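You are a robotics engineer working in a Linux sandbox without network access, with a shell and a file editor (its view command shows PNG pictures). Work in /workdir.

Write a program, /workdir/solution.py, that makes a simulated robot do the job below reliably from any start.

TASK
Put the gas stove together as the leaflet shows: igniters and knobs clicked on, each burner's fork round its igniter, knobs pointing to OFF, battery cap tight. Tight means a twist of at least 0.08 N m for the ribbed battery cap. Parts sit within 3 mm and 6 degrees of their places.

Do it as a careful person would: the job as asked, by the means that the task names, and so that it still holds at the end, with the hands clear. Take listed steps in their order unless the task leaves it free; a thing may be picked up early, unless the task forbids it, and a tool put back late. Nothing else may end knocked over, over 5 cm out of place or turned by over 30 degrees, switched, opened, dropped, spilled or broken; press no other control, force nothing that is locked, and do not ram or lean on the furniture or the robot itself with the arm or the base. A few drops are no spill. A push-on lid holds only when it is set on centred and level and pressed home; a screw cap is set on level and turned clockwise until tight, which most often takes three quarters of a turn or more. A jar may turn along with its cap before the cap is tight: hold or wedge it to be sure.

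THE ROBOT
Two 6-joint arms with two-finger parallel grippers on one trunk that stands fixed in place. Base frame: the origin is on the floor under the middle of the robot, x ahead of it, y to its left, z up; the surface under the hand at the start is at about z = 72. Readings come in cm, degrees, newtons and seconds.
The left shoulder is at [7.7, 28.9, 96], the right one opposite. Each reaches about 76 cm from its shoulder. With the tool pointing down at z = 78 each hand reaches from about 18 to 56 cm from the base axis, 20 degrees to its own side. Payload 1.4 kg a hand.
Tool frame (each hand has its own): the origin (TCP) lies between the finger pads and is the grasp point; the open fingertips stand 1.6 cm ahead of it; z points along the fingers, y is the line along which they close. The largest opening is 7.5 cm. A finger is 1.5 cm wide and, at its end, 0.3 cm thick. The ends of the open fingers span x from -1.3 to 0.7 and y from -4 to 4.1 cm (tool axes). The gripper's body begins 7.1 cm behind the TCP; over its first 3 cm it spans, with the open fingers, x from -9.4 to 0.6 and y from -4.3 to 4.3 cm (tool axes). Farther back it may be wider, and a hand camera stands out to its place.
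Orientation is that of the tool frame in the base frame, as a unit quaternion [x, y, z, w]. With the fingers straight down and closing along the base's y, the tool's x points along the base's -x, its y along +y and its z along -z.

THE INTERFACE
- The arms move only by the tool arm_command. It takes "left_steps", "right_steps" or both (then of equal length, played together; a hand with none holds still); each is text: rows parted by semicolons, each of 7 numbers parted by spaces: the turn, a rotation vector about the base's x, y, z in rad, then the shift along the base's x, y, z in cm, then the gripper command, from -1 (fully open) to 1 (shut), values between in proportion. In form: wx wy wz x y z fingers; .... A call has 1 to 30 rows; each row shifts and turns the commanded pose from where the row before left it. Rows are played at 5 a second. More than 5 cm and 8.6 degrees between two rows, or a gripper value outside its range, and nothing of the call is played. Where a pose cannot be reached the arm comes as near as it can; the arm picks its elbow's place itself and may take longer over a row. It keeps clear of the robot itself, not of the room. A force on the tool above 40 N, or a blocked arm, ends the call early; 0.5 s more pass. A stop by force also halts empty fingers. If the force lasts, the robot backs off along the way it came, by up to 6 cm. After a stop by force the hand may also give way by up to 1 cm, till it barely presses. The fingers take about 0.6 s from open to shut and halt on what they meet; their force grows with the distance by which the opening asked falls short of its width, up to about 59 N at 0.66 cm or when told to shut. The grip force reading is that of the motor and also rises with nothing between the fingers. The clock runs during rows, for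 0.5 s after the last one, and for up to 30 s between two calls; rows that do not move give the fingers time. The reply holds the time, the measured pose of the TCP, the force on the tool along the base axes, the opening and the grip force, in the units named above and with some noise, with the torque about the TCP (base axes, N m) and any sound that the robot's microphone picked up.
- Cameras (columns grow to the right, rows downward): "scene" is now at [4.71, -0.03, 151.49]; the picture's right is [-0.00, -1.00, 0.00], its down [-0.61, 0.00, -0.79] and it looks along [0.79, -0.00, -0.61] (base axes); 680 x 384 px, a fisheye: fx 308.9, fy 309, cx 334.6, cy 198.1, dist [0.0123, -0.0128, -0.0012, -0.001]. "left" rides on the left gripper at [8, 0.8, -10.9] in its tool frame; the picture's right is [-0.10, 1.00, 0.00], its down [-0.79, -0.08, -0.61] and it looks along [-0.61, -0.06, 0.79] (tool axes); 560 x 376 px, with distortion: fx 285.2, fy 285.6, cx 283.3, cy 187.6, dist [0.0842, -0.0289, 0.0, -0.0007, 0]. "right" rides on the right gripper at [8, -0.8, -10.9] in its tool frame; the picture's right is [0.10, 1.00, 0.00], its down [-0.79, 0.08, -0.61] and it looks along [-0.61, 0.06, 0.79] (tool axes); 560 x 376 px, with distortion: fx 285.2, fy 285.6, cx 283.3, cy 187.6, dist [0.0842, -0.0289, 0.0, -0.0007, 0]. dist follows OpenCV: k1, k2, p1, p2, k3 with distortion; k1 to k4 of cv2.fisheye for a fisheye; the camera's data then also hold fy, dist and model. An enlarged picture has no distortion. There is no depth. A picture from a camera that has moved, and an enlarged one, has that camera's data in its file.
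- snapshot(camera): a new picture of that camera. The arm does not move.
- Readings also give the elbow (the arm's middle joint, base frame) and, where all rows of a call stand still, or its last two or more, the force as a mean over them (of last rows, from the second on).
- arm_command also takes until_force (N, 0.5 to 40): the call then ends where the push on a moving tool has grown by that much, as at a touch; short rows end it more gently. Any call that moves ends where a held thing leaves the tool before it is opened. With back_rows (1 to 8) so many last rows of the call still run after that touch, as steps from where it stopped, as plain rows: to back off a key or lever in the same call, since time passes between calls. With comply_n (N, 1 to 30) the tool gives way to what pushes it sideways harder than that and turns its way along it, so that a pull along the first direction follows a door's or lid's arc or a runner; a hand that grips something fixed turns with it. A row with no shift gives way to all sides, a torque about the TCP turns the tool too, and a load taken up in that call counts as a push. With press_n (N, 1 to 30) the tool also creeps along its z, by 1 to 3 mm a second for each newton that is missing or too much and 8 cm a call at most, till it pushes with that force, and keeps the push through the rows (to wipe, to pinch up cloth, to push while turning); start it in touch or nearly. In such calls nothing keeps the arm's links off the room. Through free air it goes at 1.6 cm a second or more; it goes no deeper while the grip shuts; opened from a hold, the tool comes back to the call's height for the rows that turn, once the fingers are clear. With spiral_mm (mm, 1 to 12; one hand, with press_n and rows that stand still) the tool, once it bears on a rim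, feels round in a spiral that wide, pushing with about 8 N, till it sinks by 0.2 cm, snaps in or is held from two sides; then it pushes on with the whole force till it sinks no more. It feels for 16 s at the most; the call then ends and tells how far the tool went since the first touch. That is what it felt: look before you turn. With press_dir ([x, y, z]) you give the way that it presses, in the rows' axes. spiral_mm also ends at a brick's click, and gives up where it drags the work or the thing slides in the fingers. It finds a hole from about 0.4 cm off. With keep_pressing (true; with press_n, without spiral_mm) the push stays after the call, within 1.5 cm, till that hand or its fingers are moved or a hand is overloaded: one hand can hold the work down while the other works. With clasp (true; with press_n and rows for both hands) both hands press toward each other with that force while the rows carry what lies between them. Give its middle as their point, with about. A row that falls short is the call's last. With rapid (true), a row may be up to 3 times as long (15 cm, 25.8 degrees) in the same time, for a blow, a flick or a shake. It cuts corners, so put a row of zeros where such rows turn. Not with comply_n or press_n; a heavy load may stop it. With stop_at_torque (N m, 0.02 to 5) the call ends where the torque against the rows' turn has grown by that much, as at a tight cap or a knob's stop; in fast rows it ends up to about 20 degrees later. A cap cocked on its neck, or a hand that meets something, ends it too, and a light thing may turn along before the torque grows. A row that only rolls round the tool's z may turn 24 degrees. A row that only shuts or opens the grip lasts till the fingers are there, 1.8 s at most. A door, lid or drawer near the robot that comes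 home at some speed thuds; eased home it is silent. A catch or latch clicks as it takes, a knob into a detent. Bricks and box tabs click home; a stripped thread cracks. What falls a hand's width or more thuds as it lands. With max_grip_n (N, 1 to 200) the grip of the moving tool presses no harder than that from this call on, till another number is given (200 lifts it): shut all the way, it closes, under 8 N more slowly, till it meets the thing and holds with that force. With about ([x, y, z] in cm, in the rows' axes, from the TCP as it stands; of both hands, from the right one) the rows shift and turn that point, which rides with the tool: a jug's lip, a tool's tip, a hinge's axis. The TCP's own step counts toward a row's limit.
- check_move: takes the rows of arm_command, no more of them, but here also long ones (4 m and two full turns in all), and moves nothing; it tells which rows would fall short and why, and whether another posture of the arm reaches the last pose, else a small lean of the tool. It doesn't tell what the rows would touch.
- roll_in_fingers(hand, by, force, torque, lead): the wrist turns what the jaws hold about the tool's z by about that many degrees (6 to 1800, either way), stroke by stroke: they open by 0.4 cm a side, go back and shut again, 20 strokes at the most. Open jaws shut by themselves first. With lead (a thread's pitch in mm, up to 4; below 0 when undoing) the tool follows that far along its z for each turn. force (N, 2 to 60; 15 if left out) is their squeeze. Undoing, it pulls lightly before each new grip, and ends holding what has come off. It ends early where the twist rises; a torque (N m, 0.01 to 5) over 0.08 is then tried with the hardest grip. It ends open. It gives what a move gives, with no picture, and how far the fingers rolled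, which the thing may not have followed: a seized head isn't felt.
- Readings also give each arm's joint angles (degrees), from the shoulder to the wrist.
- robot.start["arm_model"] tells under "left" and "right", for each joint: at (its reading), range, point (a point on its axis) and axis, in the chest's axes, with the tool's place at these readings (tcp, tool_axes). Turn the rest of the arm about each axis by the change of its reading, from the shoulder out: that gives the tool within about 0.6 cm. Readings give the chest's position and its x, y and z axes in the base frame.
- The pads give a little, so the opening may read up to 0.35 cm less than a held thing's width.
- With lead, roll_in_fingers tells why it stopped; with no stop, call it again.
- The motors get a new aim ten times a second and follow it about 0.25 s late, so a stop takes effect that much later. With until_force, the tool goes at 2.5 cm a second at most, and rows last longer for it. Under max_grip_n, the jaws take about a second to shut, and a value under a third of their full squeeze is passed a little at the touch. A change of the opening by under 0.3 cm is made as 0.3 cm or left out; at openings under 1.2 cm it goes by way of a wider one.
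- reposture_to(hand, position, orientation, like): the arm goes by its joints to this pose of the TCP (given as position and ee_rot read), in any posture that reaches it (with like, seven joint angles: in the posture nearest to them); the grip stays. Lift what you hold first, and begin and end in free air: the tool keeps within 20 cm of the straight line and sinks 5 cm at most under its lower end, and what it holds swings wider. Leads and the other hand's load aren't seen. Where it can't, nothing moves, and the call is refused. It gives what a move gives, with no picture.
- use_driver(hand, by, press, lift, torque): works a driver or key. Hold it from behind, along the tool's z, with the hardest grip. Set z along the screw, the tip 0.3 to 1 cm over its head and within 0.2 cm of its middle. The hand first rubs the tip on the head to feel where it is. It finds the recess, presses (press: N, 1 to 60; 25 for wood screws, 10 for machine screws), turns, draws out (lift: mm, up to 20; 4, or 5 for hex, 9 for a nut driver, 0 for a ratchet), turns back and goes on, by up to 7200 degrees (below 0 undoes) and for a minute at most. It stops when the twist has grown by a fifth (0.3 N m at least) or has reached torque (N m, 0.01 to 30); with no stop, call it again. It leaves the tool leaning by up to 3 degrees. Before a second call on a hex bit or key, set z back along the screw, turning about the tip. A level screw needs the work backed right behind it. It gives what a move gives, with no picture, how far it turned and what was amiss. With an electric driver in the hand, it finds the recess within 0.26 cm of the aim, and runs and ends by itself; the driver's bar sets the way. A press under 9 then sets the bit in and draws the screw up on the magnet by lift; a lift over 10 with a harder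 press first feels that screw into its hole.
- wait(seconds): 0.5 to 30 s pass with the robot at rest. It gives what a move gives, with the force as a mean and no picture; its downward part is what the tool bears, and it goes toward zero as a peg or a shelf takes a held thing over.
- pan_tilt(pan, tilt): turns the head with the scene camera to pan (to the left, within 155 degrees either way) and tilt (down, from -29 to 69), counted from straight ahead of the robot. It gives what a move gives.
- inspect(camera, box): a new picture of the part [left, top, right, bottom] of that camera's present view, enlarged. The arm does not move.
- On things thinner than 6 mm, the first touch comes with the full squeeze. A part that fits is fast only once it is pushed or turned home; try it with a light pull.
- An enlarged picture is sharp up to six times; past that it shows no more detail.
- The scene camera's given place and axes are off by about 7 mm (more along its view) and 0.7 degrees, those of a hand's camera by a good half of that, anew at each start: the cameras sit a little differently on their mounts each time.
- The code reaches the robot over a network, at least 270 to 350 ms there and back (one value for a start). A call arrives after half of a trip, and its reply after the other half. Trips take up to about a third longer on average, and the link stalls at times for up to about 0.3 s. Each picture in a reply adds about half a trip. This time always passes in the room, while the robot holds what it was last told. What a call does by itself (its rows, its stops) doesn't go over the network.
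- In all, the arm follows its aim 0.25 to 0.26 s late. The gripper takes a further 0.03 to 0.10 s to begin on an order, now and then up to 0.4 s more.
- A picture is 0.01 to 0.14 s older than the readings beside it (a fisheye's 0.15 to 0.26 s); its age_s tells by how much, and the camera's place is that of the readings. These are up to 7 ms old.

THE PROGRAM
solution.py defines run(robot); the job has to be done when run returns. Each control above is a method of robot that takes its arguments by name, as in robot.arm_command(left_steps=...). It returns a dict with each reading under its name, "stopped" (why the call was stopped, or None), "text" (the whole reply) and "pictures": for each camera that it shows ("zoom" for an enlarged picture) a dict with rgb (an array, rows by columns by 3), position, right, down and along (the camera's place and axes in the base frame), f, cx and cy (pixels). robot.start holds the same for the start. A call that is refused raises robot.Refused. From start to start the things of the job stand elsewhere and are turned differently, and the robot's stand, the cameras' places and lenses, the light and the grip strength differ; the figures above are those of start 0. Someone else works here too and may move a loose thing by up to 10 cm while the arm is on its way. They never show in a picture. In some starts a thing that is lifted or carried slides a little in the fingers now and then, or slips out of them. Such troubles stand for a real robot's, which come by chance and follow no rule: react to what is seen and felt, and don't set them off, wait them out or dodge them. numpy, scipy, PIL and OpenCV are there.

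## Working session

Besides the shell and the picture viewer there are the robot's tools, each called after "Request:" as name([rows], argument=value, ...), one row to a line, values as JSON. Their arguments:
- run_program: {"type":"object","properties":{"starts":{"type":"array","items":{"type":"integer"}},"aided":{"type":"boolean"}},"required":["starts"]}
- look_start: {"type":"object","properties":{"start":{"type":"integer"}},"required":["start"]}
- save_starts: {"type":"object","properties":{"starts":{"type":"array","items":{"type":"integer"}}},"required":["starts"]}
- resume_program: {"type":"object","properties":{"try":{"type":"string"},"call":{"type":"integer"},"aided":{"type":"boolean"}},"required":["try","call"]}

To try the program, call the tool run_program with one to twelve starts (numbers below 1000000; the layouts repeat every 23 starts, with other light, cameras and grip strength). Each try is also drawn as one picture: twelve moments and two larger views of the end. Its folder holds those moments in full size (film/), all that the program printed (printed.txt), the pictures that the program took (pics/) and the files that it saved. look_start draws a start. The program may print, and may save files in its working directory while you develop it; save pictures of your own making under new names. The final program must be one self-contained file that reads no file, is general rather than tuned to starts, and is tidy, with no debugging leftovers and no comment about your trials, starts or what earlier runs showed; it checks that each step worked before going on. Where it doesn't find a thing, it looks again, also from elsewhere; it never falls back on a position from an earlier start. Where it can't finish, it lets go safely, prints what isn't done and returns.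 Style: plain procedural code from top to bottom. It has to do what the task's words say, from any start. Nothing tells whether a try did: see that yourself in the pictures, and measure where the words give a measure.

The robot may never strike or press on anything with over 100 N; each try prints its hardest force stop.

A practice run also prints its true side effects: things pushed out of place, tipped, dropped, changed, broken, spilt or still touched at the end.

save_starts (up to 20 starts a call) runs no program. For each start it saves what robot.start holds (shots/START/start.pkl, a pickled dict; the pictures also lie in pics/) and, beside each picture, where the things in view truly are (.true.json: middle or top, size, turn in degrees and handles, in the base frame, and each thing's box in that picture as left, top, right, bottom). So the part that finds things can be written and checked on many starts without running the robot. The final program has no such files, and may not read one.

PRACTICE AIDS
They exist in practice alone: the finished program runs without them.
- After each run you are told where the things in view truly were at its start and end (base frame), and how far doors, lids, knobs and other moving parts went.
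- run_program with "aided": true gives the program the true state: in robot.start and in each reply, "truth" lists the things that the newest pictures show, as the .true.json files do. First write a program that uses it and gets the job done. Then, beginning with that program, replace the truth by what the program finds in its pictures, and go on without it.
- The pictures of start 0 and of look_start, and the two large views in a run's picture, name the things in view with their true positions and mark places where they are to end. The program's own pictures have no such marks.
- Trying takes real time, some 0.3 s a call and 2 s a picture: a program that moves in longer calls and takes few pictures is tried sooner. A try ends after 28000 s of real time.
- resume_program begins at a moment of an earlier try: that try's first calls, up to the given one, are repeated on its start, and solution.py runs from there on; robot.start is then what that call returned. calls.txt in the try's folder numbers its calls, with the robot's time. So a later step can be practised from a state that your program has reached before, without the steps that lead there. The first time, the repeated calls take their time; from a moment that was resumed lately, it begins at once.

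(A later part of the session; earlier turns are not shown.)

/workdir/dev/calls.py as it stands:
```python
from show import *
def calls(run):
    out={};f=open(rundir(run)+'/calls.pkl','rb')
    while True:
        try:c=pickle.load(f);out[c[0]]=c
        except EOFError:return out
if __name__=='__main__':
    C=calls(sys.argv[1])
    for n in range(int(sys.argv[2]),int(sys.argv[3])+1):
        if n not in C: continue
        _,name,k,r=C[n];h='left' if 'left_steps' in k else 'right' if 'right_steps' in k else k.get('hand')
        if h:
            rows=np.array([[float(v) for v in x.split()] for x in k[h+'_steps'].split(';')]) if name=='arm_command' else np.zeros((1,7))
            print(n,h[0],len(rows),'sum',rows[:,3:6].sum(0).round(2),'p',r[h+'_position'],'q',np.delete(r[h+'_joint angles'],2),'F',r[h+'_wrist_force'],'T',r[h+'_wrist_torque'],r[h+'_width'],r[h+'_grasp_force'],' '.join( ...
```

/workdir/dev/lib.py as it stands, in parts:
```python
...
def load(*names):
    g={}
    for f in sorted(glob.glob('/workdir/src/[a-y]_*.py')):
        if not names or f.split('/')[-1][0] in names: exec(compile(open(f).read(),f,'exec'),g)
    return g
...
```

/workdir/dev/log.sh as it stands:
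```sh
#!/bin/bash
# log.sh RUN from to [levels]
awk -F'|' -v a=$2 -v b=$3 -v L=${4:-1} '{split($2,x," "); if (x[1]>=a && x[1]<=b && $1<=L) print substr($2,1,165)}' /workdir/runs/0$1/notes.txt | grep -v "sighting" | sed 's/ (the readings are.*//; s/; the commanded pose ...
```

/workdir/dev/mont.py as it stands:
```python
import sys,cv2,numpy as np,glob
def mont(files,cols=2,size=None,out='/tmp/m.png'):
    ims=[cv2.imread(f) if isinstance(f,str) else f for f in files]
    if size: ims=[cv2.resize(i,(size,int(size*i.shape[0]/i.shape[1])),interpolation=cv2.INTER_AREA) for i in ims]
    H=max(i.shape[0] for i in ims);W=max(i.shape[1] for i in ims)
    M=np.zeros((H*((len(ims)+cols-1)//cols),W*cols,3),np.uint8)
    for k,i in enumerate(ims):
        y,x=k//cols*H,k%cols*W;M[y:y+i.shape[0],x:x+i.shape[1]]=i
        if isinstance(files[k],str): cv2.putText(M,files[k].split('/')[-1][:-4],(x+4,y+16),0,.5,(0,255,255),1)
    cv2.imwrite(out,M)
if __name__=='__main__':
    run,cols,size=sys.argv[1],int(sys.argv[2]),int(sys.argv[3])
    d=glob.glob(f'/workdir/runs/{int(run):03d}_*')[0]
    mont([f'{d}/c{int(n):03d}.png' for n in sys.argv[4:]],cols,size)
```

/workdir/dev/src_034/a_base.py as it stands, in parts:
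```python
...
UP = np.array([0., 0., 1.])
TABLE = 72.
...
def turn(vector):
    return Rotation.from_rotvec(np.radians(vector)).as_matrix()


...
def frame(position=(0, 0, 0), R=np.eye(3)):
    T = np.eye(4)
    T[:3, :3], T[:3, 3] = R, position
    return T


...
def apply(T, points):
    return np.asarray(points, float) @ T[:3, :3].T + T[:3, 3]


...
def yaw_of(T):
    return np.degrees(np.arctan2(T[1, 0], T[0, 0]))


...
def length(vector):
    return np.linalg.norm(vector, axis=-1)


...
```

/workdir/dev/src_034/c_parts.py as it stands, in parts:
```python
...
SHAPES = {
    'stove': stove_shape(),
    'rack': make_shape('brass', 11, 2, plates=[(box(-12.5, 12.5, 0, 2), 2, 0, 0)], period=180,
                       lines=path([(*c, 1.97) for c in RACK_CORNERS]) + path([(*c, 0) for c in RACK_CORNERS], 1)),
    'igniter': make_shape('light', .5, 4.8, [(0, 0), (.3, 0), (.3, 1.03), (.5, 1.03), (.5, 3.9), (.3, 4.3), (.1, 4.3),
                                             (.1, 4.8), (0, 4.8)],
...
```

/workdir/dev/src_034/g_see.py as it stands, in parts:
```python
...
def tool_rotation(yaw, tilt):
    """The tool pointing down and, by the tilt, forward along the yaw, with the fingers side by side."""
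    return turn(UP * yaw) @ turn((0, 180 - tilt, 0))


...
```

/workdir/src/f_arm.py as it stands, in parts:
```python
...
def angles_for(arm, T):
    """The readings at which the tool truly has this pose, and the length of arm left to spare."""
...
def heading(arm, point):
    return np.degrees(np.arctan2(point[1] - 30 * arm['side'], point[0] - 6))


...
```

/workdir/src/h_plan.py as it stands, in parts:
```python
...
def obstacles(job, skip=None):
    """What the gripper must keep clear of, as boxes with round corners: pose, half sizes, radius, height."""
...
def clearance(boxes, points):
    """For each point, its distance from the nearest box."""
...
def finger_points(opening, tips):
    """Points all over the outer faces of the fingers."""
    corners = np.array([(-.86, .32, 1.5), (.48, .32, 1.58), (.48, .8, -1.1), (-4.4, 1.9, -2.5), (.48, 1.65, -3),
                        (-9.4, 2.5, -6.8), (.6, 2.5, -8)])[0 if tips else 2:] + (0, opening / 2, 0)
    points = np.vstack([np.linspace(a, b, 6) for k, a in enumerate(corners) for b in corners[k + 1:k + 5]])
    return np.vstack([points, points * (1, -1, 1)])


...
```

```bash
cd /workdir; dev/log.sh 35_start17 399 535 1 | head -120
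```

```text
399 seated battery 0.82 [0.14,-0.36,0.05,0.01,0.,0.04]
399    truth 
399 ==  15 knob -1 t 1170
399 SETBACK the knob is out of reach
405 scene 0.92 [0.41,-0.1,-0.03,0.02,0.01,-0.41]
405 lost []
405 SETBACK the knob is out of reach
410 scene 0.91 [0.41,-0.1,-0.03,0.02,0.01,-0.41]
410 lost []
410 SETBACK the knob is out of reach
415 scene 0.92 [0.41,-0.09,-0.03,0.02,0.01,-0.41]
415 lost []
415 SETBACK the knob is out of reach
415 == FAILED knob -1
415 ==  16 knob 1 t 1228
420 scene 0.92 [0.41,-0.1,-0.03,0.02,0.01,-0.41]
420 lost []
420 plan knob False 33.00 right 20.00
422 thing knob 0.79 [0.16,0.24,-3.59,0.02,-0.1,-0.05] -0.05
424 thing knob 0.74 [-0.09,0.03,0.05,-0.02,0.,-0.06] -0.12
427 down [-0.62,0.58,-0.05,-0.1,0.25,-0.4] [-7.5,-0.4,4.]
429 gripped 1.02 [-0.2,-0.87,0.04,0.01,-0.35,-0.01] gap -0.40
432 held 0.89 [0.1,1.19,-0.18,-0.61,0.,0.1]
433 stove 0.85 [-0.25,-0.13,0.01,0.,0.19,0.07]
440    aimed off [0.23,0.02,1.59] turn [1.07,-0.36,-0.08] F [-2.,-2.,-1.] w 1.02 
442 stove 0.89 [-0.2,0.04,0.07,0.,0.15,-0.01]
443    entered off [-0.09,0.1,0.58] turn [1.,0.89,-0.16] F [-8.,-5.,4.] w 1.02 
445 held 0.92 [0.23,-0.22,0.08,0.02,-0.,-0.02]
448    aimed off [0.33,0.02,1.82] turn [-0.23,-0.56,0.01] F [-2.,-1.,-1.] w 1.02 
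450 stove 0.86 [-0.16,0.06,0.19,-0.07,0.23,0.]
450    entered off [0.02,-0.04,0.03] turn [-0.19,0.93,-0.09] F [-4.,-2.,5.] w 1.02 
451    pushed 16 off [0.08,-0.04,0.08] turn [-0.17,0.92,-0.02] F [-0.,-0.,2.] w 1.02 
452 HEARD heard: snap
452    pushed 20 off [0.14,-0.14,-0.03] turn [-0.07,0.58,-0.2] F [-4.,-4.,-2.] w 1.02 
456 stove 0.81 [-0.02,-0.16,0.08,0.05,0.26,0.14]
457 seated knob 0.80 [-0.36,0.25,-0.84,0.01,-0.02,-0.01]
457    truth 
457 ==  17 battery cap 0 t 1347
457 plan battery cap True 126.70 right 70.00
459 thing battery cap 0.81 [0.07,0.05,-0.,0.43,-0.14,-0.22] -0.21
461 thing battery cap 0.82 [0.05,0.04,0.,0.32,-0.15,-0.22] -0.43
465 down [-0.57,-1.72,-1.03,0.18,0.14,-0.28] [-1.5,1.1,4.1]
469 dragged [1.1,1.52,-0.93,-5.28,0.84,-1.64] [8.6,-0.8,-3.]
470 plan battery cap True 76.37 right 56.00
472 thing battery cap 0.50 [-0.15,0.13,0.,2.86,0.05,0.49] 0.07
472 plan battery cap True 83.91 right 70.22
474 thing battery cap 0.84 [0.12,0.05,-0.,2.82,-0.64,-0.21] -0.14
474 plan battery cap True 187.66 right 70.27
476 thing battery cap 0.85 [0.02,-0.,0.,0.1,-0.21,-0.17] -0.31
478 thing battery cap 0.84 [0.05,0.05,-0.,0.24,-0.01,-0.06] -0.37
489 down [-0.66,-12.06,-1.34,1.31,0.13,2.81] [-2.1,-0.3,5.2]
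489 SETBACK the fingers do not get round the battery cap
494 plan pan support True 55.86 right 25.00
496 thing pan support 0.97 [-0.46,0.4,2.99,-0.44,-0.43,-0.11] -0.10
498 thing pan support 0.96 [0.05,-0.21,0.07,-0.02,0.04,-0.02] -0.11
503 down [0.05,0.67,0.4,-0.02,0.12,0.08] [-4.3,-0.1,1.5]
505 gripped 0.56 [-0.16,-0.4,0.39,-0.08,-0.11,0.12] gap 0.06
511 ==  fetched t 1459
511 plan battery cap True 193.39 right 74.26
513 thing battery cap 0.38 [0.33,0.22,-0.,-0.91,-0.39,-0.03] -0.40
514 thing battery cap 0.39 [0.1,0.15,-0.,-0.92,-0.47,0.01] -0.36
514 SETBACK the battery cap is not where it was
526 scene 0.92 [0.44,-0.09,-0.01,0.02,0.,-0.41]
526 lost []
526 plan battery cap True 133.93 right 70.01
529 thing battery cap 0.32 [0.35,0.19,-0.,0.27,-0.57,-0.04] -0.05
530 thing battery cap 0.35 [0.13,0.05,-0.,0.29,-0.57,-0.03] -0.04
530 SETBACK the battery cap is not where it was
```

```bash
cd /workdir/dev; python show.py 35_start11 4 330 99 101 110 114 181 182 196 211 && cp /tmp/m.png /tmp/m1.png; python show.py 35_start17 4 330 459 461 472 474 476 478 489 513; cat show.py | head -40
```

```text
"""show.py RUN[_startS] cols size  n[:mode] ...   mode: c crop round items, r raw, h hidden"""
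from lib import *
g=load('a','b','c','d','e')
def rundir(run): return sorted(glob.glob('/workdir/runs/%03d_%s'%(int(run.split('_')[0]),run.split('_')[1] if '_' in run else '*')))[0]
def kept(f):
    p=pickle.load(open(f,'rb'));p['raw']=cv2.imdecode(p['image'],1);p['rgb']=cv2.GaussianBlur(p['raw'].astype('float32'),(0,0),.8);p['hidden']=cv2.imdecode(p['hidden'],0);return p
def draw(p,mode,size):
    items=[(g['SHAPES'][k],T) for k,T in p['items']];q=dict(p,rgb=p['raw'].astype('float32'))
    if 'h' in mode: q['rgb']=np.where(p['hidden'][...,None]>0,q['rgb']*.6+(90,0,0),q['rgb'])
    if 'c' in mode: return overlay(g,q,items[-1:],box=size)
    return overlay(g,q,[] if 'r' in mode else items,k=size/p['size'][0])
if __name__=='__main__':
    d=rundir(sys.argv[1]);ims=[]
    for a in sys.argv[4:]:
        n,mode=(a+':').split(':')[:2]
        for f in sorted(glob.glob(d+'/k%04d_*.pkl'%int(n))) if n.isdigit() else [f for f in sorted(glob.glob(d+'/k*.pkl')) if n in pickle.load(open(f,'rb'))['tag']]:
            p=kept(f);im=draw(p,mode,int(sys.argv[3]));cv2.putText(im,f.split('/')[-1][1:5]+' '+p['tag'],(4,16),0,.5,(0,255,255),1);ims.append(im)
    mont(ims[:24],int(sys.argv[2]))
```

View /tmp/m1.png

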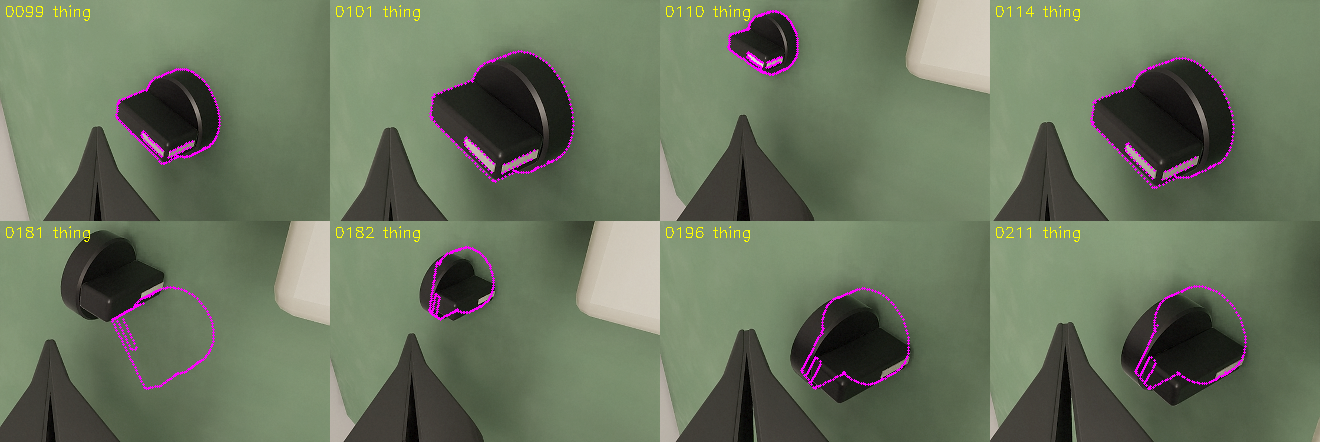

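View /tmp/m.png

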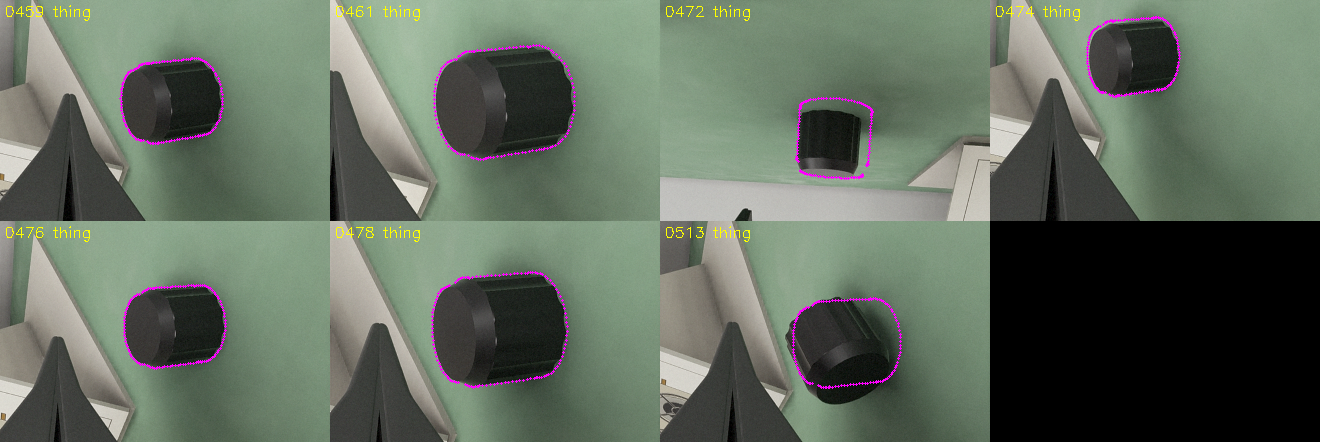

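```bash
cd /workdir/dev; python calls.py 35_start17 476 489 | cut -c1-230; python - <<'E'
from lib import *
g=load();globals().update({k:v for k,v in g.items() if not k.startswith('__')})
L=pickle.load(open('layouts.pkl','rb'))
for s in (14,15,16,17):
    f=sorted(glob.glob(f'/workdir/runs/035_start{s}/state*'))[0];st=pickle.load(open(f,'rb'))
    L[s]=(st['stove'],st['things']);th=st['things'];print(s,len(th),[(t['kind'][:3]+t['kind'][-2:],t['pose'][:2,3].round(1).tolist(),round(yaw_of(t['pose'])),round(float(length(np.abs(t['pose'][:2,3])-(6,30))),1)) for t in th if t['kind'] in('knob','battery cap')])
f=sorted(glob.glob(f'/workdir/runs/024_start7/state*'))[0];st=pickle.load(open(f,'rb'));L[7]=(st['stove'],st['things']);print(len(st['things']))
pickle.dump(L,open('layouts.pkl','wb'))
for s,(S,th) in sorted(L.items()): print(s,[round(yaw_of(t['pose'])) for t in th if t['kind']=='knob'],end=' ')
st=pickle.load(open('/workdir/shots/17/start.pkl','rb'))
print([ (j['range']) for j in st['arm_model']['left']['joints']] if 'joints' in st['arm_model']['left'] else st['arm_model']['left'])
E
```

```text
477 r 5 sum [ 0.27 -0.2  -1.58] p [79.57, -32.77, 75.14] q [  1.   91.9  35.9 -14.6  88.8 -88.2] F [-5.3, 0.2, 3.4] T [-0.03, 0.04, -0.03] 0.0 42.7 
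479 r 3 sum [0.72 0.41 2.5 ] p [79.74, -32.7, 75.67] q [  1.1  91.7  36.3 -15.9  88.9 -88.2] F [1.0, -0.4, -2.0] T [-0.01, -0.09, 0.01] 0.0 43.4 
480 r 3 sum [0.11 0.07 0.49] p [79.86, -32.52, 76.35] q [  1.2  90.9  37.9 -18.3  89.  -88.2] F [4.4, 0.5, -2.6] T [-0.02, -0.11, 0.04] 0.0 43.7 
481 r 3 sum [0.12 0.18 0.68] p [80.13, -32.55, 76.87] q [  1.3  91.4  36.8 -19.2  89.2 -88.2] F [1.4, -0.6, -1.8] T [0.03, -0.08, 0.05] 0.0 43.2 
482 r 3 sum [ 0.27 -0.03  0.52] p [80.36, -32.58, 77.53] q [  1.3  91.4  36.8 -20.8  89.4 -88.2] F [2.0, 0.6, -2.0] T [-0.01, -0.11, 0.03] 0.0 42.9 
483 r 3 sum [ 0.22 -0.03  0.66] p [80.58, -32.62, 78.32] q [  1.3  91.5  36.8 -22.7  89.7 -88.2] F [1.3, 0.5, -0.7] T [0.01, -0.09, 0.02] 0.0 42.9 
484 r 3 sum [ 0.21 -0.04  0.79] p [81.0, -32.67, 78.9] q [  1.3  92.9  33.7 -22.7  89.8 -88.2] F [-2.7, 0.3, 0.3] T [-0.01, -0.09, -0.04] 0.0 43.4 
485 r 3 sum [ 0.41 -0.05  0.58] p [81.37, -32.86, 79.59] q [  1.3  94.3  29.8 -20.8  90.4 -88.2] F [5.5, -0.6, -1.7] T [0.0, 0.02, -0.02] 0.0 43.3 
486 r 3 sum [ 0.36 -0.19  0.69] p [81.38, -32.84, 78.88] q [  1.3  96.   26.9 -18.5  90.5 -88.2] F [6.9, 0.3, -3.0] T [-0.04, 0.07, -0.01] 0.0 42.9 
487 r 3 sum [ 0.01  0.02 -0.71] p [80.73, -32.83, 75.62] q [  1.3 100.6  21.6 -14.   90.5 -88.2] F [4.6, -0.8, -3.9] T [-0.04, 0.06, 0.0] 0.0 43.1 
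488 r 5 sum [-2.880e+00 -1.000e-02 -1.004e+01] p [79.7, -32.82, 71.86] q [  1.4 106.1  17.9 -14.7  90.6 -88.3] F [3.0, 0.3, 0.2] T [0.02, 0.02, 0.02] 0.0 42.8 
489 r 4 sum [-0.35  0.03 -1.33] p [80.94, -32.78, 76.02] q [  1.4 106.   15.1 -18.9  90.8 -88.4] F [-2.1, -0.3, 5.2] T [0.09, -0.07, 0.0] 0.0 42.8 
14 21 [('batap', [75.3, -28.8], -1, 69.3), ('knoob', [69.9, 33.8], -139, 64.0), ('knoob', [69.3, -24.3], -58, 63.6)]
15 21 [('knoob', [70.5, 34.8], -126, 64.7), ('batap', [76.6, -30.1], -2, 70.6), ('knoob', [68.6, -23.8], -34, 62.9)]
16 21 [('knoob', [76.2, 34.0], -148, 70.3), ('batap', [67.0, -24.5], -2, 61.2), ('knoob', [77.0, -26.5], -84, 71.1)]
17 21 [('batap', [78.2, -31.3], 2, 72.2), ('knoob', [57.8, -27.1], -63, 51.9), ('knoob', [78.2, 22.6], -129, 72.6)]
21
0 [-120, -68] 1 [-160, -52] 2 [-151, -30] 3 [-120, -36] 4 [-107, -26] 5 [-22, -133] 6 [-43, -122] 7 [-119, -81] 8 [-26, -115] 9 [-157, -25] 10 [-102, -90] 11 [-35, -98] 12 [-126, -44] 13 [-99, -72] 14 [-139, -58] 15 [-126, -34] 16 [-148, -84] 17 [-63, -129] {'at': [32.22, 17.22, 0.0, 88.66, 73.96, 89.3, 31.23], 'range': [[-148.0, 173.0], [-88.0, 118.0], [0.0, 0.0], [2.0, 175.0], [-88.0, 88.0], [2.0, 178.0], [-118.0, 118.0]], 'point': [[6.0, 30.0, -4.09], [7.69, 28.93, 0.0], [7.69, 28.93, 0.0], [14.3, 24.77, 25.22], [35.63, 11.33, 24.28], [38.99, 9.21, 16.89], [35.63, 11.28, 13.35]], 'axis': [[0.0, 0.0, -1.0], [0.5332, 0.846, 0.0], [0.0, 0.0, 0.0], [0.5332, 0.846, 0.0], [0.5332, 0.846, 0.0], [0.846, -0.5332, 0.0027], [0.0042, 0.0118, 0.9999]], 'slides': [False, False, False, False, False, False, False], 'tcp': [31.18, 11.2, 0.27], 'tool_axes': [[-0.9998, 0.0172, 0.004], [0.0172, 0.9998, -0.0118], [-0.0042, -0.0118, -0.9999]]}
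```

View /workdir/runs/035_start17/film.png

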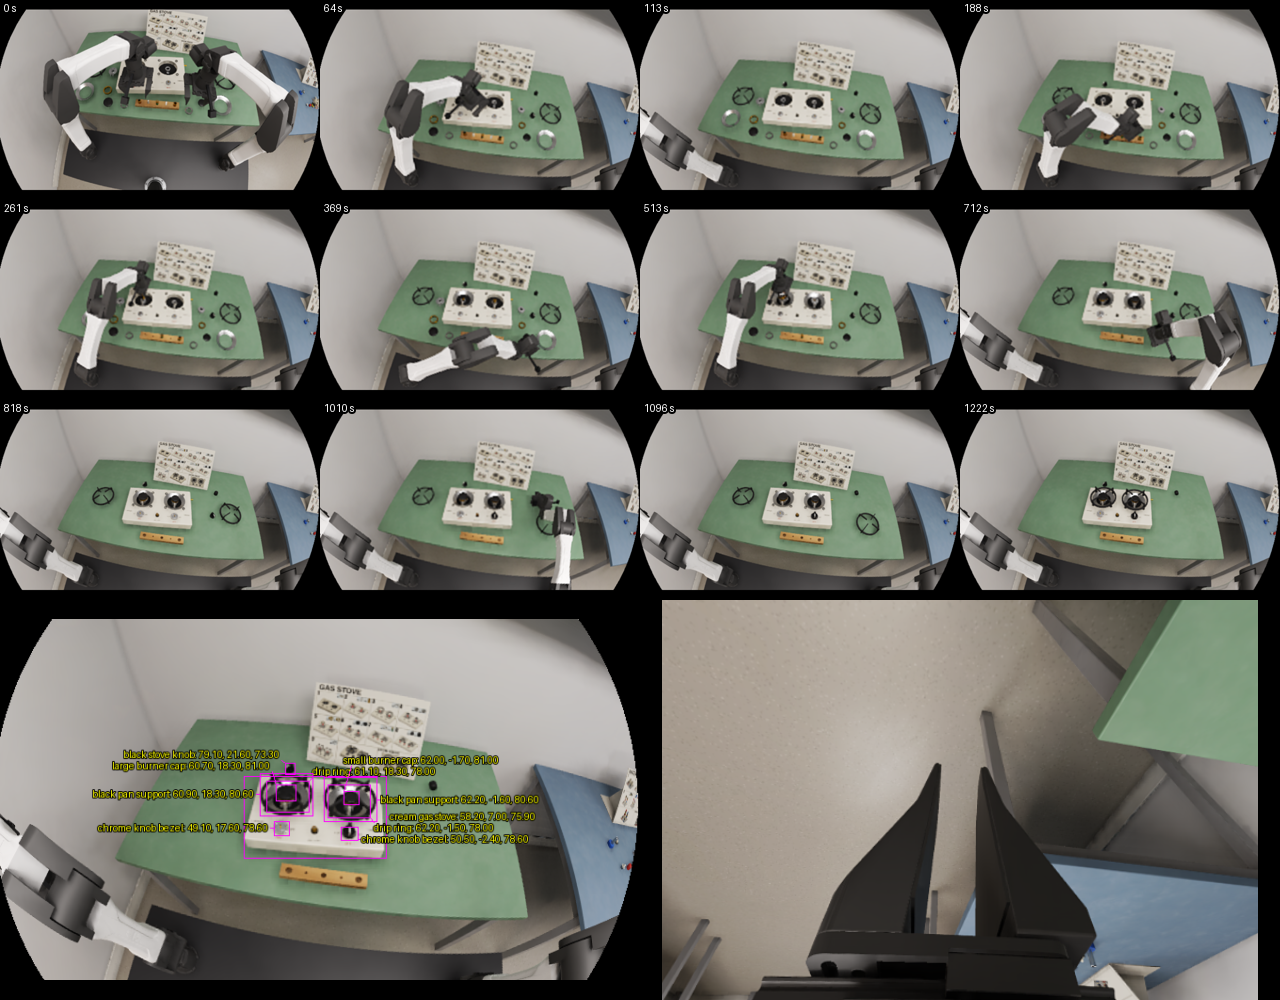

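```bash
cd /workdir/dev; cat > far.py <<'E'
from lib import *
g=load();exec(open('/workdir/src/z_run.py').read(),g);globals().update({k:v for k,v in g.items() if not k.startswith('__')})
g['note']=lambda *a,level=0:0
def state(run,n):
    return pickle.load(open(f'/workdir/runs/{run}/state{n:04d}.pkl','rb'))
body=np.array(list(product((-9.4,-6,-2.7,.6),(-4.3,0,4.3),(-7.1,-10))))
wrist=np.array([(-4.4+3*np.cos(a),3*np.sin(a),z) for a in np.arange(8)*np.pi/4 for z in (-11,-14,-17,-19)])
def gaps(arm,T,opening,boxes):
    P=apply(T,np.vstack([finger_points(opening,True),body,wrist]));cam=apply(T,[arm['mount'][:3,3],arm['mount'][:3,3]+(-1,0,-2.5)])
    return min(clearance(boxes,P).min(),clearance(boxes,cam).min()-1.6),min(P[:,2].min()-TABLE,cam[:,2].min()-TABLE-1.2)
if __name__=='__main__':
  for run,n,kind,name in (('035_start11',95,'knob','left'),('035_start17',399,'knob','left'),('035_start17',457,'battery cap','right')):
    job=state(run,n);arm=job['arms'][name];th=max([t for t in job['things'] if t['kind']==kind],key=lambda t:length(np.abs(t['pose'][:2,3])-(6,30)))
    boxes=obstacles(job,th);place=th['pose'][:3,3];rad=heading(arm,place);print(run,kind,place.round(1),round(yaw_of(th['pose'])),round(rad))
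    for mode in ('pinch','hook'):
      for roll in ((0,15,30,45,60) if mode=='pinch' else (45,60,75,90,105)):
        best=(-9,)
        for t,sw,side in product(range(40,80,2),range(-60,61,4),(1,-1)):
            R=tool_rotation(rad+sw,t)@turn(UP*roll*side);d=turn(UP*(rad+sw))[:,0]
            if mode=='pinch':
                tip=place+UP*(1.7 if kind=='knob' else 1.3)+d*(-.5 if kind=='knob' else -.1);T=frame(tip-R@(-.1,0,1.55),R);op=2.6 if kind=='knob' else 4.4
            else:
                if t>62: continue
                tip=place+UP*2.3+d*(SHAPES[kind]['radius']+.3);T=frame(tip-R@(-.1,0,1.55),R);op=0
            q,sp=angles_for(arm,T)
            if sp<best[0] or not (np.abs(q[5])<114): continue
            a,b=gaps(arm,T,op,boxes)
            if a>.5 and b>.1: best=(sp,t,sw,side,a,b)
        print('  ',mode,roll,np.round(best,1))
E
python far.py
```

```text
035_start11 knob [80.1 29.8 72. ] -98 0
   pinch 0 [-0.3 58.   0.  -1.   1.   0.4]
   pinch 15 [ 0.3 60.  -4.   1.   0.7  0.2]
   pinch 30 [ 1.  62.  -8.   1.   1.1  0.5]
   pinch 45 [ 2.3 68.  -8.   1.   0.5  0.2]
   pinch 60 [ 0.9 58.  -8.   1.   0.6  0.3]
   hook 45 [ -1.   62.  -12.    1.    1.2   1.7]
   hook 60 [ -0.5  62.  -16.    1.    0.8   1.8]
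   hook 75 [-0.7 62.  32.  -1.   0.6  1.9]
   hook 90 [ 0.3 62.  16.  -1.   0.7  2. ]
   hook 105 [ 0.5 62.  12.  -1.   0.7  0.6]
035_start17 knob [78.2 22.6 72. ] -129 -6
   pinch 0 [ -4.5  52.  -32.   -1.    0.5   1.2]
   pinch 15 [ -5.1  52.  -40.    1.    0.6   0.9]
   pinch 30 [ -4.7  50.  -40.    1.    0.7   0.7]
   pinch 45 [ -4.2  46.  -36.    1.    0.7   0.6]
   pinch 60 [ -4.1  40.  -24.    1.    0.6   0.6]
   hook 45 [ -3.1  58.  -36.    1.    0.5   1.7]
   hook 60 [ -2.8  54.  -32.    1.    0.6   1.8]
   hook 75 [ -3.1  48.  -16.    1.    0.6   1.9]
   hook 90 [-2.4 48.  16.  -1.   0.6  2. ]
   hook 105 [-3.9 42.   4.  -1.   0.6  2. ]
035_start17 battery cap [ 78.2 -31.3  72. ] 2 -1
   pinch 0 [-2.2 56.  -8.  -1.   1.2  0.3]
   pinch 15 [-2.  56.  -4.   1.   1.5  0.3]
   pinch 30 [ -6.2  42.  -12.    1.    3.2   0.1]
   pinch 45 [-9]
   pinch 60 [-9]
   hook 45 [ -1.6  62.  -12.    1.    2.5   1.4]
   hook 60 [ -1.1  62.  -16.    1.    2.1   1.8]
   hook 75 [-0.7 62.  16.  -1.   1.2  1.9]
   hook 90 [-0.3 62.  16.  -1.   1.3  2. ]
   hook 105 [-0.1 62.  12.  -1.   1.3  0.6]
```

```bash
cd /workdir; dev/log.sh 35_start15 373 385 2 | cut -c1-150; cd dev; python calls.py 35_start15 376 381 | cut -c1-200; cd ..; dev/log.sh 35_start16 588 741 1 | cut -c1-130 | awk 'NR<=22 || /stroke|turned|SETB/' | cut -c1-125 | head -64; grep -h " thing " runs/03[245]*/notes.txt | awk '{n=split($0,a,"["); split(a[2],b,","); if (b[4]*b[4]+b[5]*b[5]>4) print}' | cut -c1-100 | grep -v -E "knob 0|battery cap" | head -20
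```

```text
373 seated small burner cap 0.86 [-0.93,-0.42,0.08,0.01,-0.11,-0.14]
373    truth 
373 ==  12 bezel -1 t 1089
373 plan bezel False 10.45 left 10.00
376 thing bezel 0.79 [-0.04,0.01,0.,-0.21,0.17,-0.04] -0.04
378 thing bezel 0.88 [0.1,0.17,-0.,-0.01,0.04,-0.05] -0.10
379 settled 1 off 0.11 dz -1.01 turn [0.11,2.22,0.15]
380 STOP stopped in row 4 (left hand): the force on the tool passed its limit at 40 N
380 SETBACK stopped in row 4 (left hand): the force on the tool passed its limit at 40 N
385 plan bezel False 10.47 left 10.00
377 l 4 sum [ 0.44  0.53 -2.09] p [40.41, 25.35, 74.24] q [  7.4  39.4 109.3  25.4  89.9   2. ] F [0.1, -1.4, 1.9] T [-0.04, 0.06, -0.03] 6.77 0.1 
379 l 3 sum [ 0.62 -0.57  1.08] p [40.59, 25.43, 74.21] q [  7.4  39.4 109.3  24.9  90.2   2. ] F [1.2, -0.5, -0.9] T [0.03, -0.02, -0.03] 6.77 0.0 
380 l 4 sum [-1.74  0.29 -2.63] p [40.0, 25.48, 73.36] q [  7.4  40.9 109.3  25.   90.3   2. ] F [0.5, 0.2, 2.7] T [-0.18, -0.07, -0.02] 6.77 0.1 stops so far: 1, the hardest at 40 N stopped in row 4 
588 seated knob 0.82 [-0.24,-0.04,0.38,0.01,-0.02,-0.02]
588    truth 
588 ==  17 battery cap 0 t 1637
588 plan battery cap False 39.04 right 35.00
590 thing battery cap 0.80 [-0.18,-0.06,-0.,0.09,0.23,-0.01] -0.03
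592 thing battery cap 0.83 [-0.02,0.1,-0.,-0.01,-0.06,0.05] 0.02
594 down [0.23,-0.55,-0.47,0.08,-0.26,0.23] [-0.4,-0.8,2.3]
596 gripped 2.87 [-0.13,0.57,-0.49,0.13,0.26,0.12] gap 0.17
599 held 0.78 [0.03,0.41,-0.02,0.07,0.02,0.02]
599 held 0.77 [0.04,0.5,-0.02,0.06,0.02,0.02]
599 held 0.77 [0.08,0.51,0.06,0.06,0.02,0.02]
600 stove 0.74 [-0.03,-0.05,-0.19,0.21,-0.11,0.06]
601    aimed off [0.09,0.02,2.54] turn [0.09,-0.57,-0.2] F [7.,6.,-2.] w 2.87 
603 stove 0.95 [-0.01,0.08,-0.08,0.11,-0.08,-0.01]
603    entered off [-0.44,-0.01,0.87] turn [0.02,1.26,-0.4] F [2.,0.,2.] w 2.87 
604 stove 0.93 [-0.03,0.1,-0.07,0.1,-0.08,-0.01]
608    aimed off [0.09,-0.01,1.03] turn [0.18,-0.2,-0.34] F [5.,4.,-0.] w 2.87 
610 stove 0.94 [0.01,0.12,-0.08,0.14,-0.11,-0.08]
610    entered off [0.05,0.02,0.64] turn [0.12,0.03,-0.33] F [2.,1.,5.] w 2.87 
611 stroke 0 5 0.12 lag [-0.03,-0.21,0.65,-0.15,0.07,0.05] [-0.17,-0.08,0.09] [-6.5,-6.9,1.4] 2.87
615 regrip [0.69,-0.82,-0.45,0.06,-0.01,0.17]
618 stroke 1 9 0.12 lag [-0.27,0.05,1.05,-0.36,0.07,-0.22] [-0.22,0.05,0.12] [-5.2,-6.,0.6] 2.94
626 stroke 2 9 0.12 lag [0.11,-0.33,0.93,-0.26,0.11,-0.09] [-0.22,0.11,0.11] [-6.3,-6.4,1.6] 2.92
633 stroke 3 9 0.12 lag [-0.1,0.41,0.98,-0.29,0.07,-0.28] [-0.23,0.03,0.11] [-7.,-6.1,0.5] 2.92
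640 stroke 4 9 0.12 lag [-0.13,0.55,1.1,-0.47,0.08,-0.42] [-0.18,0.11,0.09] [-7.1,-7.3,0.4] 2.95
647 stroke 5 9 0.12 lag [0.03,-0.32,0.43,-0.09,0.12,-0.14] [-0.1,0.,0.06] [-5.4,-7.6,1.4] 2.90
654 stroke 6 9 0.12 lag [0.06,0.04,0.79,-0.27,0.1,-0.29] [-0.14,0.03,0.14] [-6.9,-6.9,-0.1] 2.93
661 stroke 7 9 0.12 lag [0.04,-0.18,0.79,-0.21,0.09,-0.17] [-0.23,0.12,0.13] [-6.,-7.2,0.7] 2.92
669 stroke 8 9 0.12 lag [-0.08,0.29,0.87,-0.47,0.09,-0.34] [-0.18,0.07,0.14] [-6.7,-6.8,-0.3] 2.89
677 stroke 9 9 0.12 lag [0.16,-0.58,0.35,-0.17,0.08,-0.08] [-0.25,0.02,0.11] [-5.9,-6.3,0.] 2.92
686 stroke 10 9 0.12 lag [-0.01,0.15,0.65,-0.39,0.11,-0.27] [-0.17,0.12,0.16] [-5.8,-7.3,0.] 2.93
694 stroke 11 9 0.12 lag [-0.23,0.19,0.59,-0.39,0.12,-0.44] [-0.14,0.05,0.14] [-6.1,-7.2,0.2] 2.90
702 stroke 12 9 0.12 lag [0.09,0.64,1.17,-0.49,0.09,-0.53] [-0.2,0.09,0.16] [-4.3,-4.8,-0.3] 2.95
709 stroke 13 9 0.12 lag [0.04,-0.33,0.79,-0.3,0.09,-0.18] [-0.29,0.11,0.14] [-6.7,-5.3,0.5] 2.92
716 stroke 14 9 0.12 lag [-0.,-0.21,0.18,-0.21,0.1,-0.12] [-0.09,-0.05,0.1] [-6.3,-8.5,-0.3] 2.90
725 turned 51.98 0.12
725 stroke 15 9 0.18 lag [-0.54,0.64,19.01,-0.19,-0.39,-0.34] [0.01,0.08,-0.24] [5.4,4.9,3.7] 2.94
735 turned 9.41 0.18
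1|402 thing large burner head 0.26 [-0.05,-0.04,-140.6,2.61,-5.17,0.] 0.04
1|967 thing large flame ring 0.21 [-0.14,0.05,0.,-0.04,-3.76,-0.07] 0.06
1|213 thing drip ring 0.27 [1.52,-1.61,-0.,0.45,3.54,-0.32] 0.67
1|214 thing drip ring 0.95 [-0.69,-0.76,0.,1.48,5.22,-1.28] -0.14
1|481 thing small burner cap 0.38 [-0.1,0.02,-0.,-0.58,-2.87,0.43] 0.53
1|482 thing small burner cap 0.26 [-0.18,-0.15,0.,-0.33,-3.74,0.35] 0.45
1|142 thing drip ring 0.21 [-0.16,0.68,-0.,1.34,-1.65,0.3] 0.31
1|143 thing drip ring 0.83 [0.07,-0.33,0.,4.15,-5.65,0.08] 0.05
1|172 thing drip ring 0.59 [-0.37,-0.22,-0.,1.1,-8.35,-0.08] -0.15
1|143 thing mixer tube 0.20 [-0.05,0.07,0.,2.91,0.76,0.26] 0.85
1|144 thing mixer tube 0.22 [-0.02,-0.04,0.,-1.93,-1.63,-0.13] 0.45
1|158 thing mixer tube 0.20 [-0.1,0.09,0.,2.82,0.07,0.26] 0.85
1|159 thing mixer tube 0.25 [-0.07,0.02,-0.,-1.96,-1.47,-0.18] 0.40
1|173 thing mixer tube 0.24 [0.03,-0.01,0.,2.59,0.85,0.31] 0.89
1|174 thing mixer tube 0.17 [-0.,-0.05,0.,-1.93,-1.53,-0.17] 0.41
```

```bash
cd /workdir/dev; ls ../runs/034_start9/ | grep k01[2-5]; python show.py 34_start9 3 450 122:r 126:r 127:r 128:r 134:r 135:r 136:r
```

```text
k0122_39.pkl
k0128_40.pkl
k0129_41.pkl
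k0130_42.pkl
k0141_43.pkl
k0141_44.pkl
k0141_45.pkl
k0143_46.pkl
k0144_47.pkl
k0145_48.pkl
k0156_49.pkl
k0156_50.pkl
k0156_51.pkl
k0158_52.pkl
k0159_53.pkl
```

```bash
cd /workdir; cp -r src dev/src_035; wc -l src/*; ls dev; ls runs | tail -20
```

```text
   74 src/a_base.py
   88 src/b_shape.py
  162 src/c_parts.py
  141 src/d_vision.py
  177 src/e_find.py
  325 src/f_arm.py
  168 src/g_see.py
  189 src/h_plan.py
  334 src/i_handle.py
  112 src/z_run.py
 1770 total
ba.py
body.pkl
build.py
calls.py
crop.py
dry.py
e1.py
e10.py
e2.py
e3.py
e4.py
e5.py
e6.py
e7.py
e8.py
e9.py
ed.py
explib.py
far.py
fingfit.py
harness.py
keys.txt
kin.py
kin0.py
layouts.pkl
lib.py
log.sh
makers.py
mk.sh
mklay.py
mont.py
r1.py
r2.py
r3.py
r4.py
r5.py
show.py
src_022
src_023
src_024
src_027
src_032
src_034
src_035
stove_ba.py
t1.py
t10.py
t11.py
t12.py
t13.py
t14.py
t15.py
t16.py
t17.py
t18.py
t19.py
t2.py
t20.py
t21.py
t22.py
t23.py
t24.py
t25.py
t26.py
t27.py
t28.py
t29.py
t3.py
t30.py
t31.py
t32.py
t33.py
t4.py
t5.py
t6.py
t7.py
t7b.py
t8.py
t9.py
vis0.py
027_start4
027_start5
028_start10
029_start0
030_start10
031_start10
032_start10
032_start2
032_start6
032_start8
033_start6
034_start11
034_start12
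034_start13
034_start9
035_start11
035_start14
035_start15
035_start16
035_start17
```

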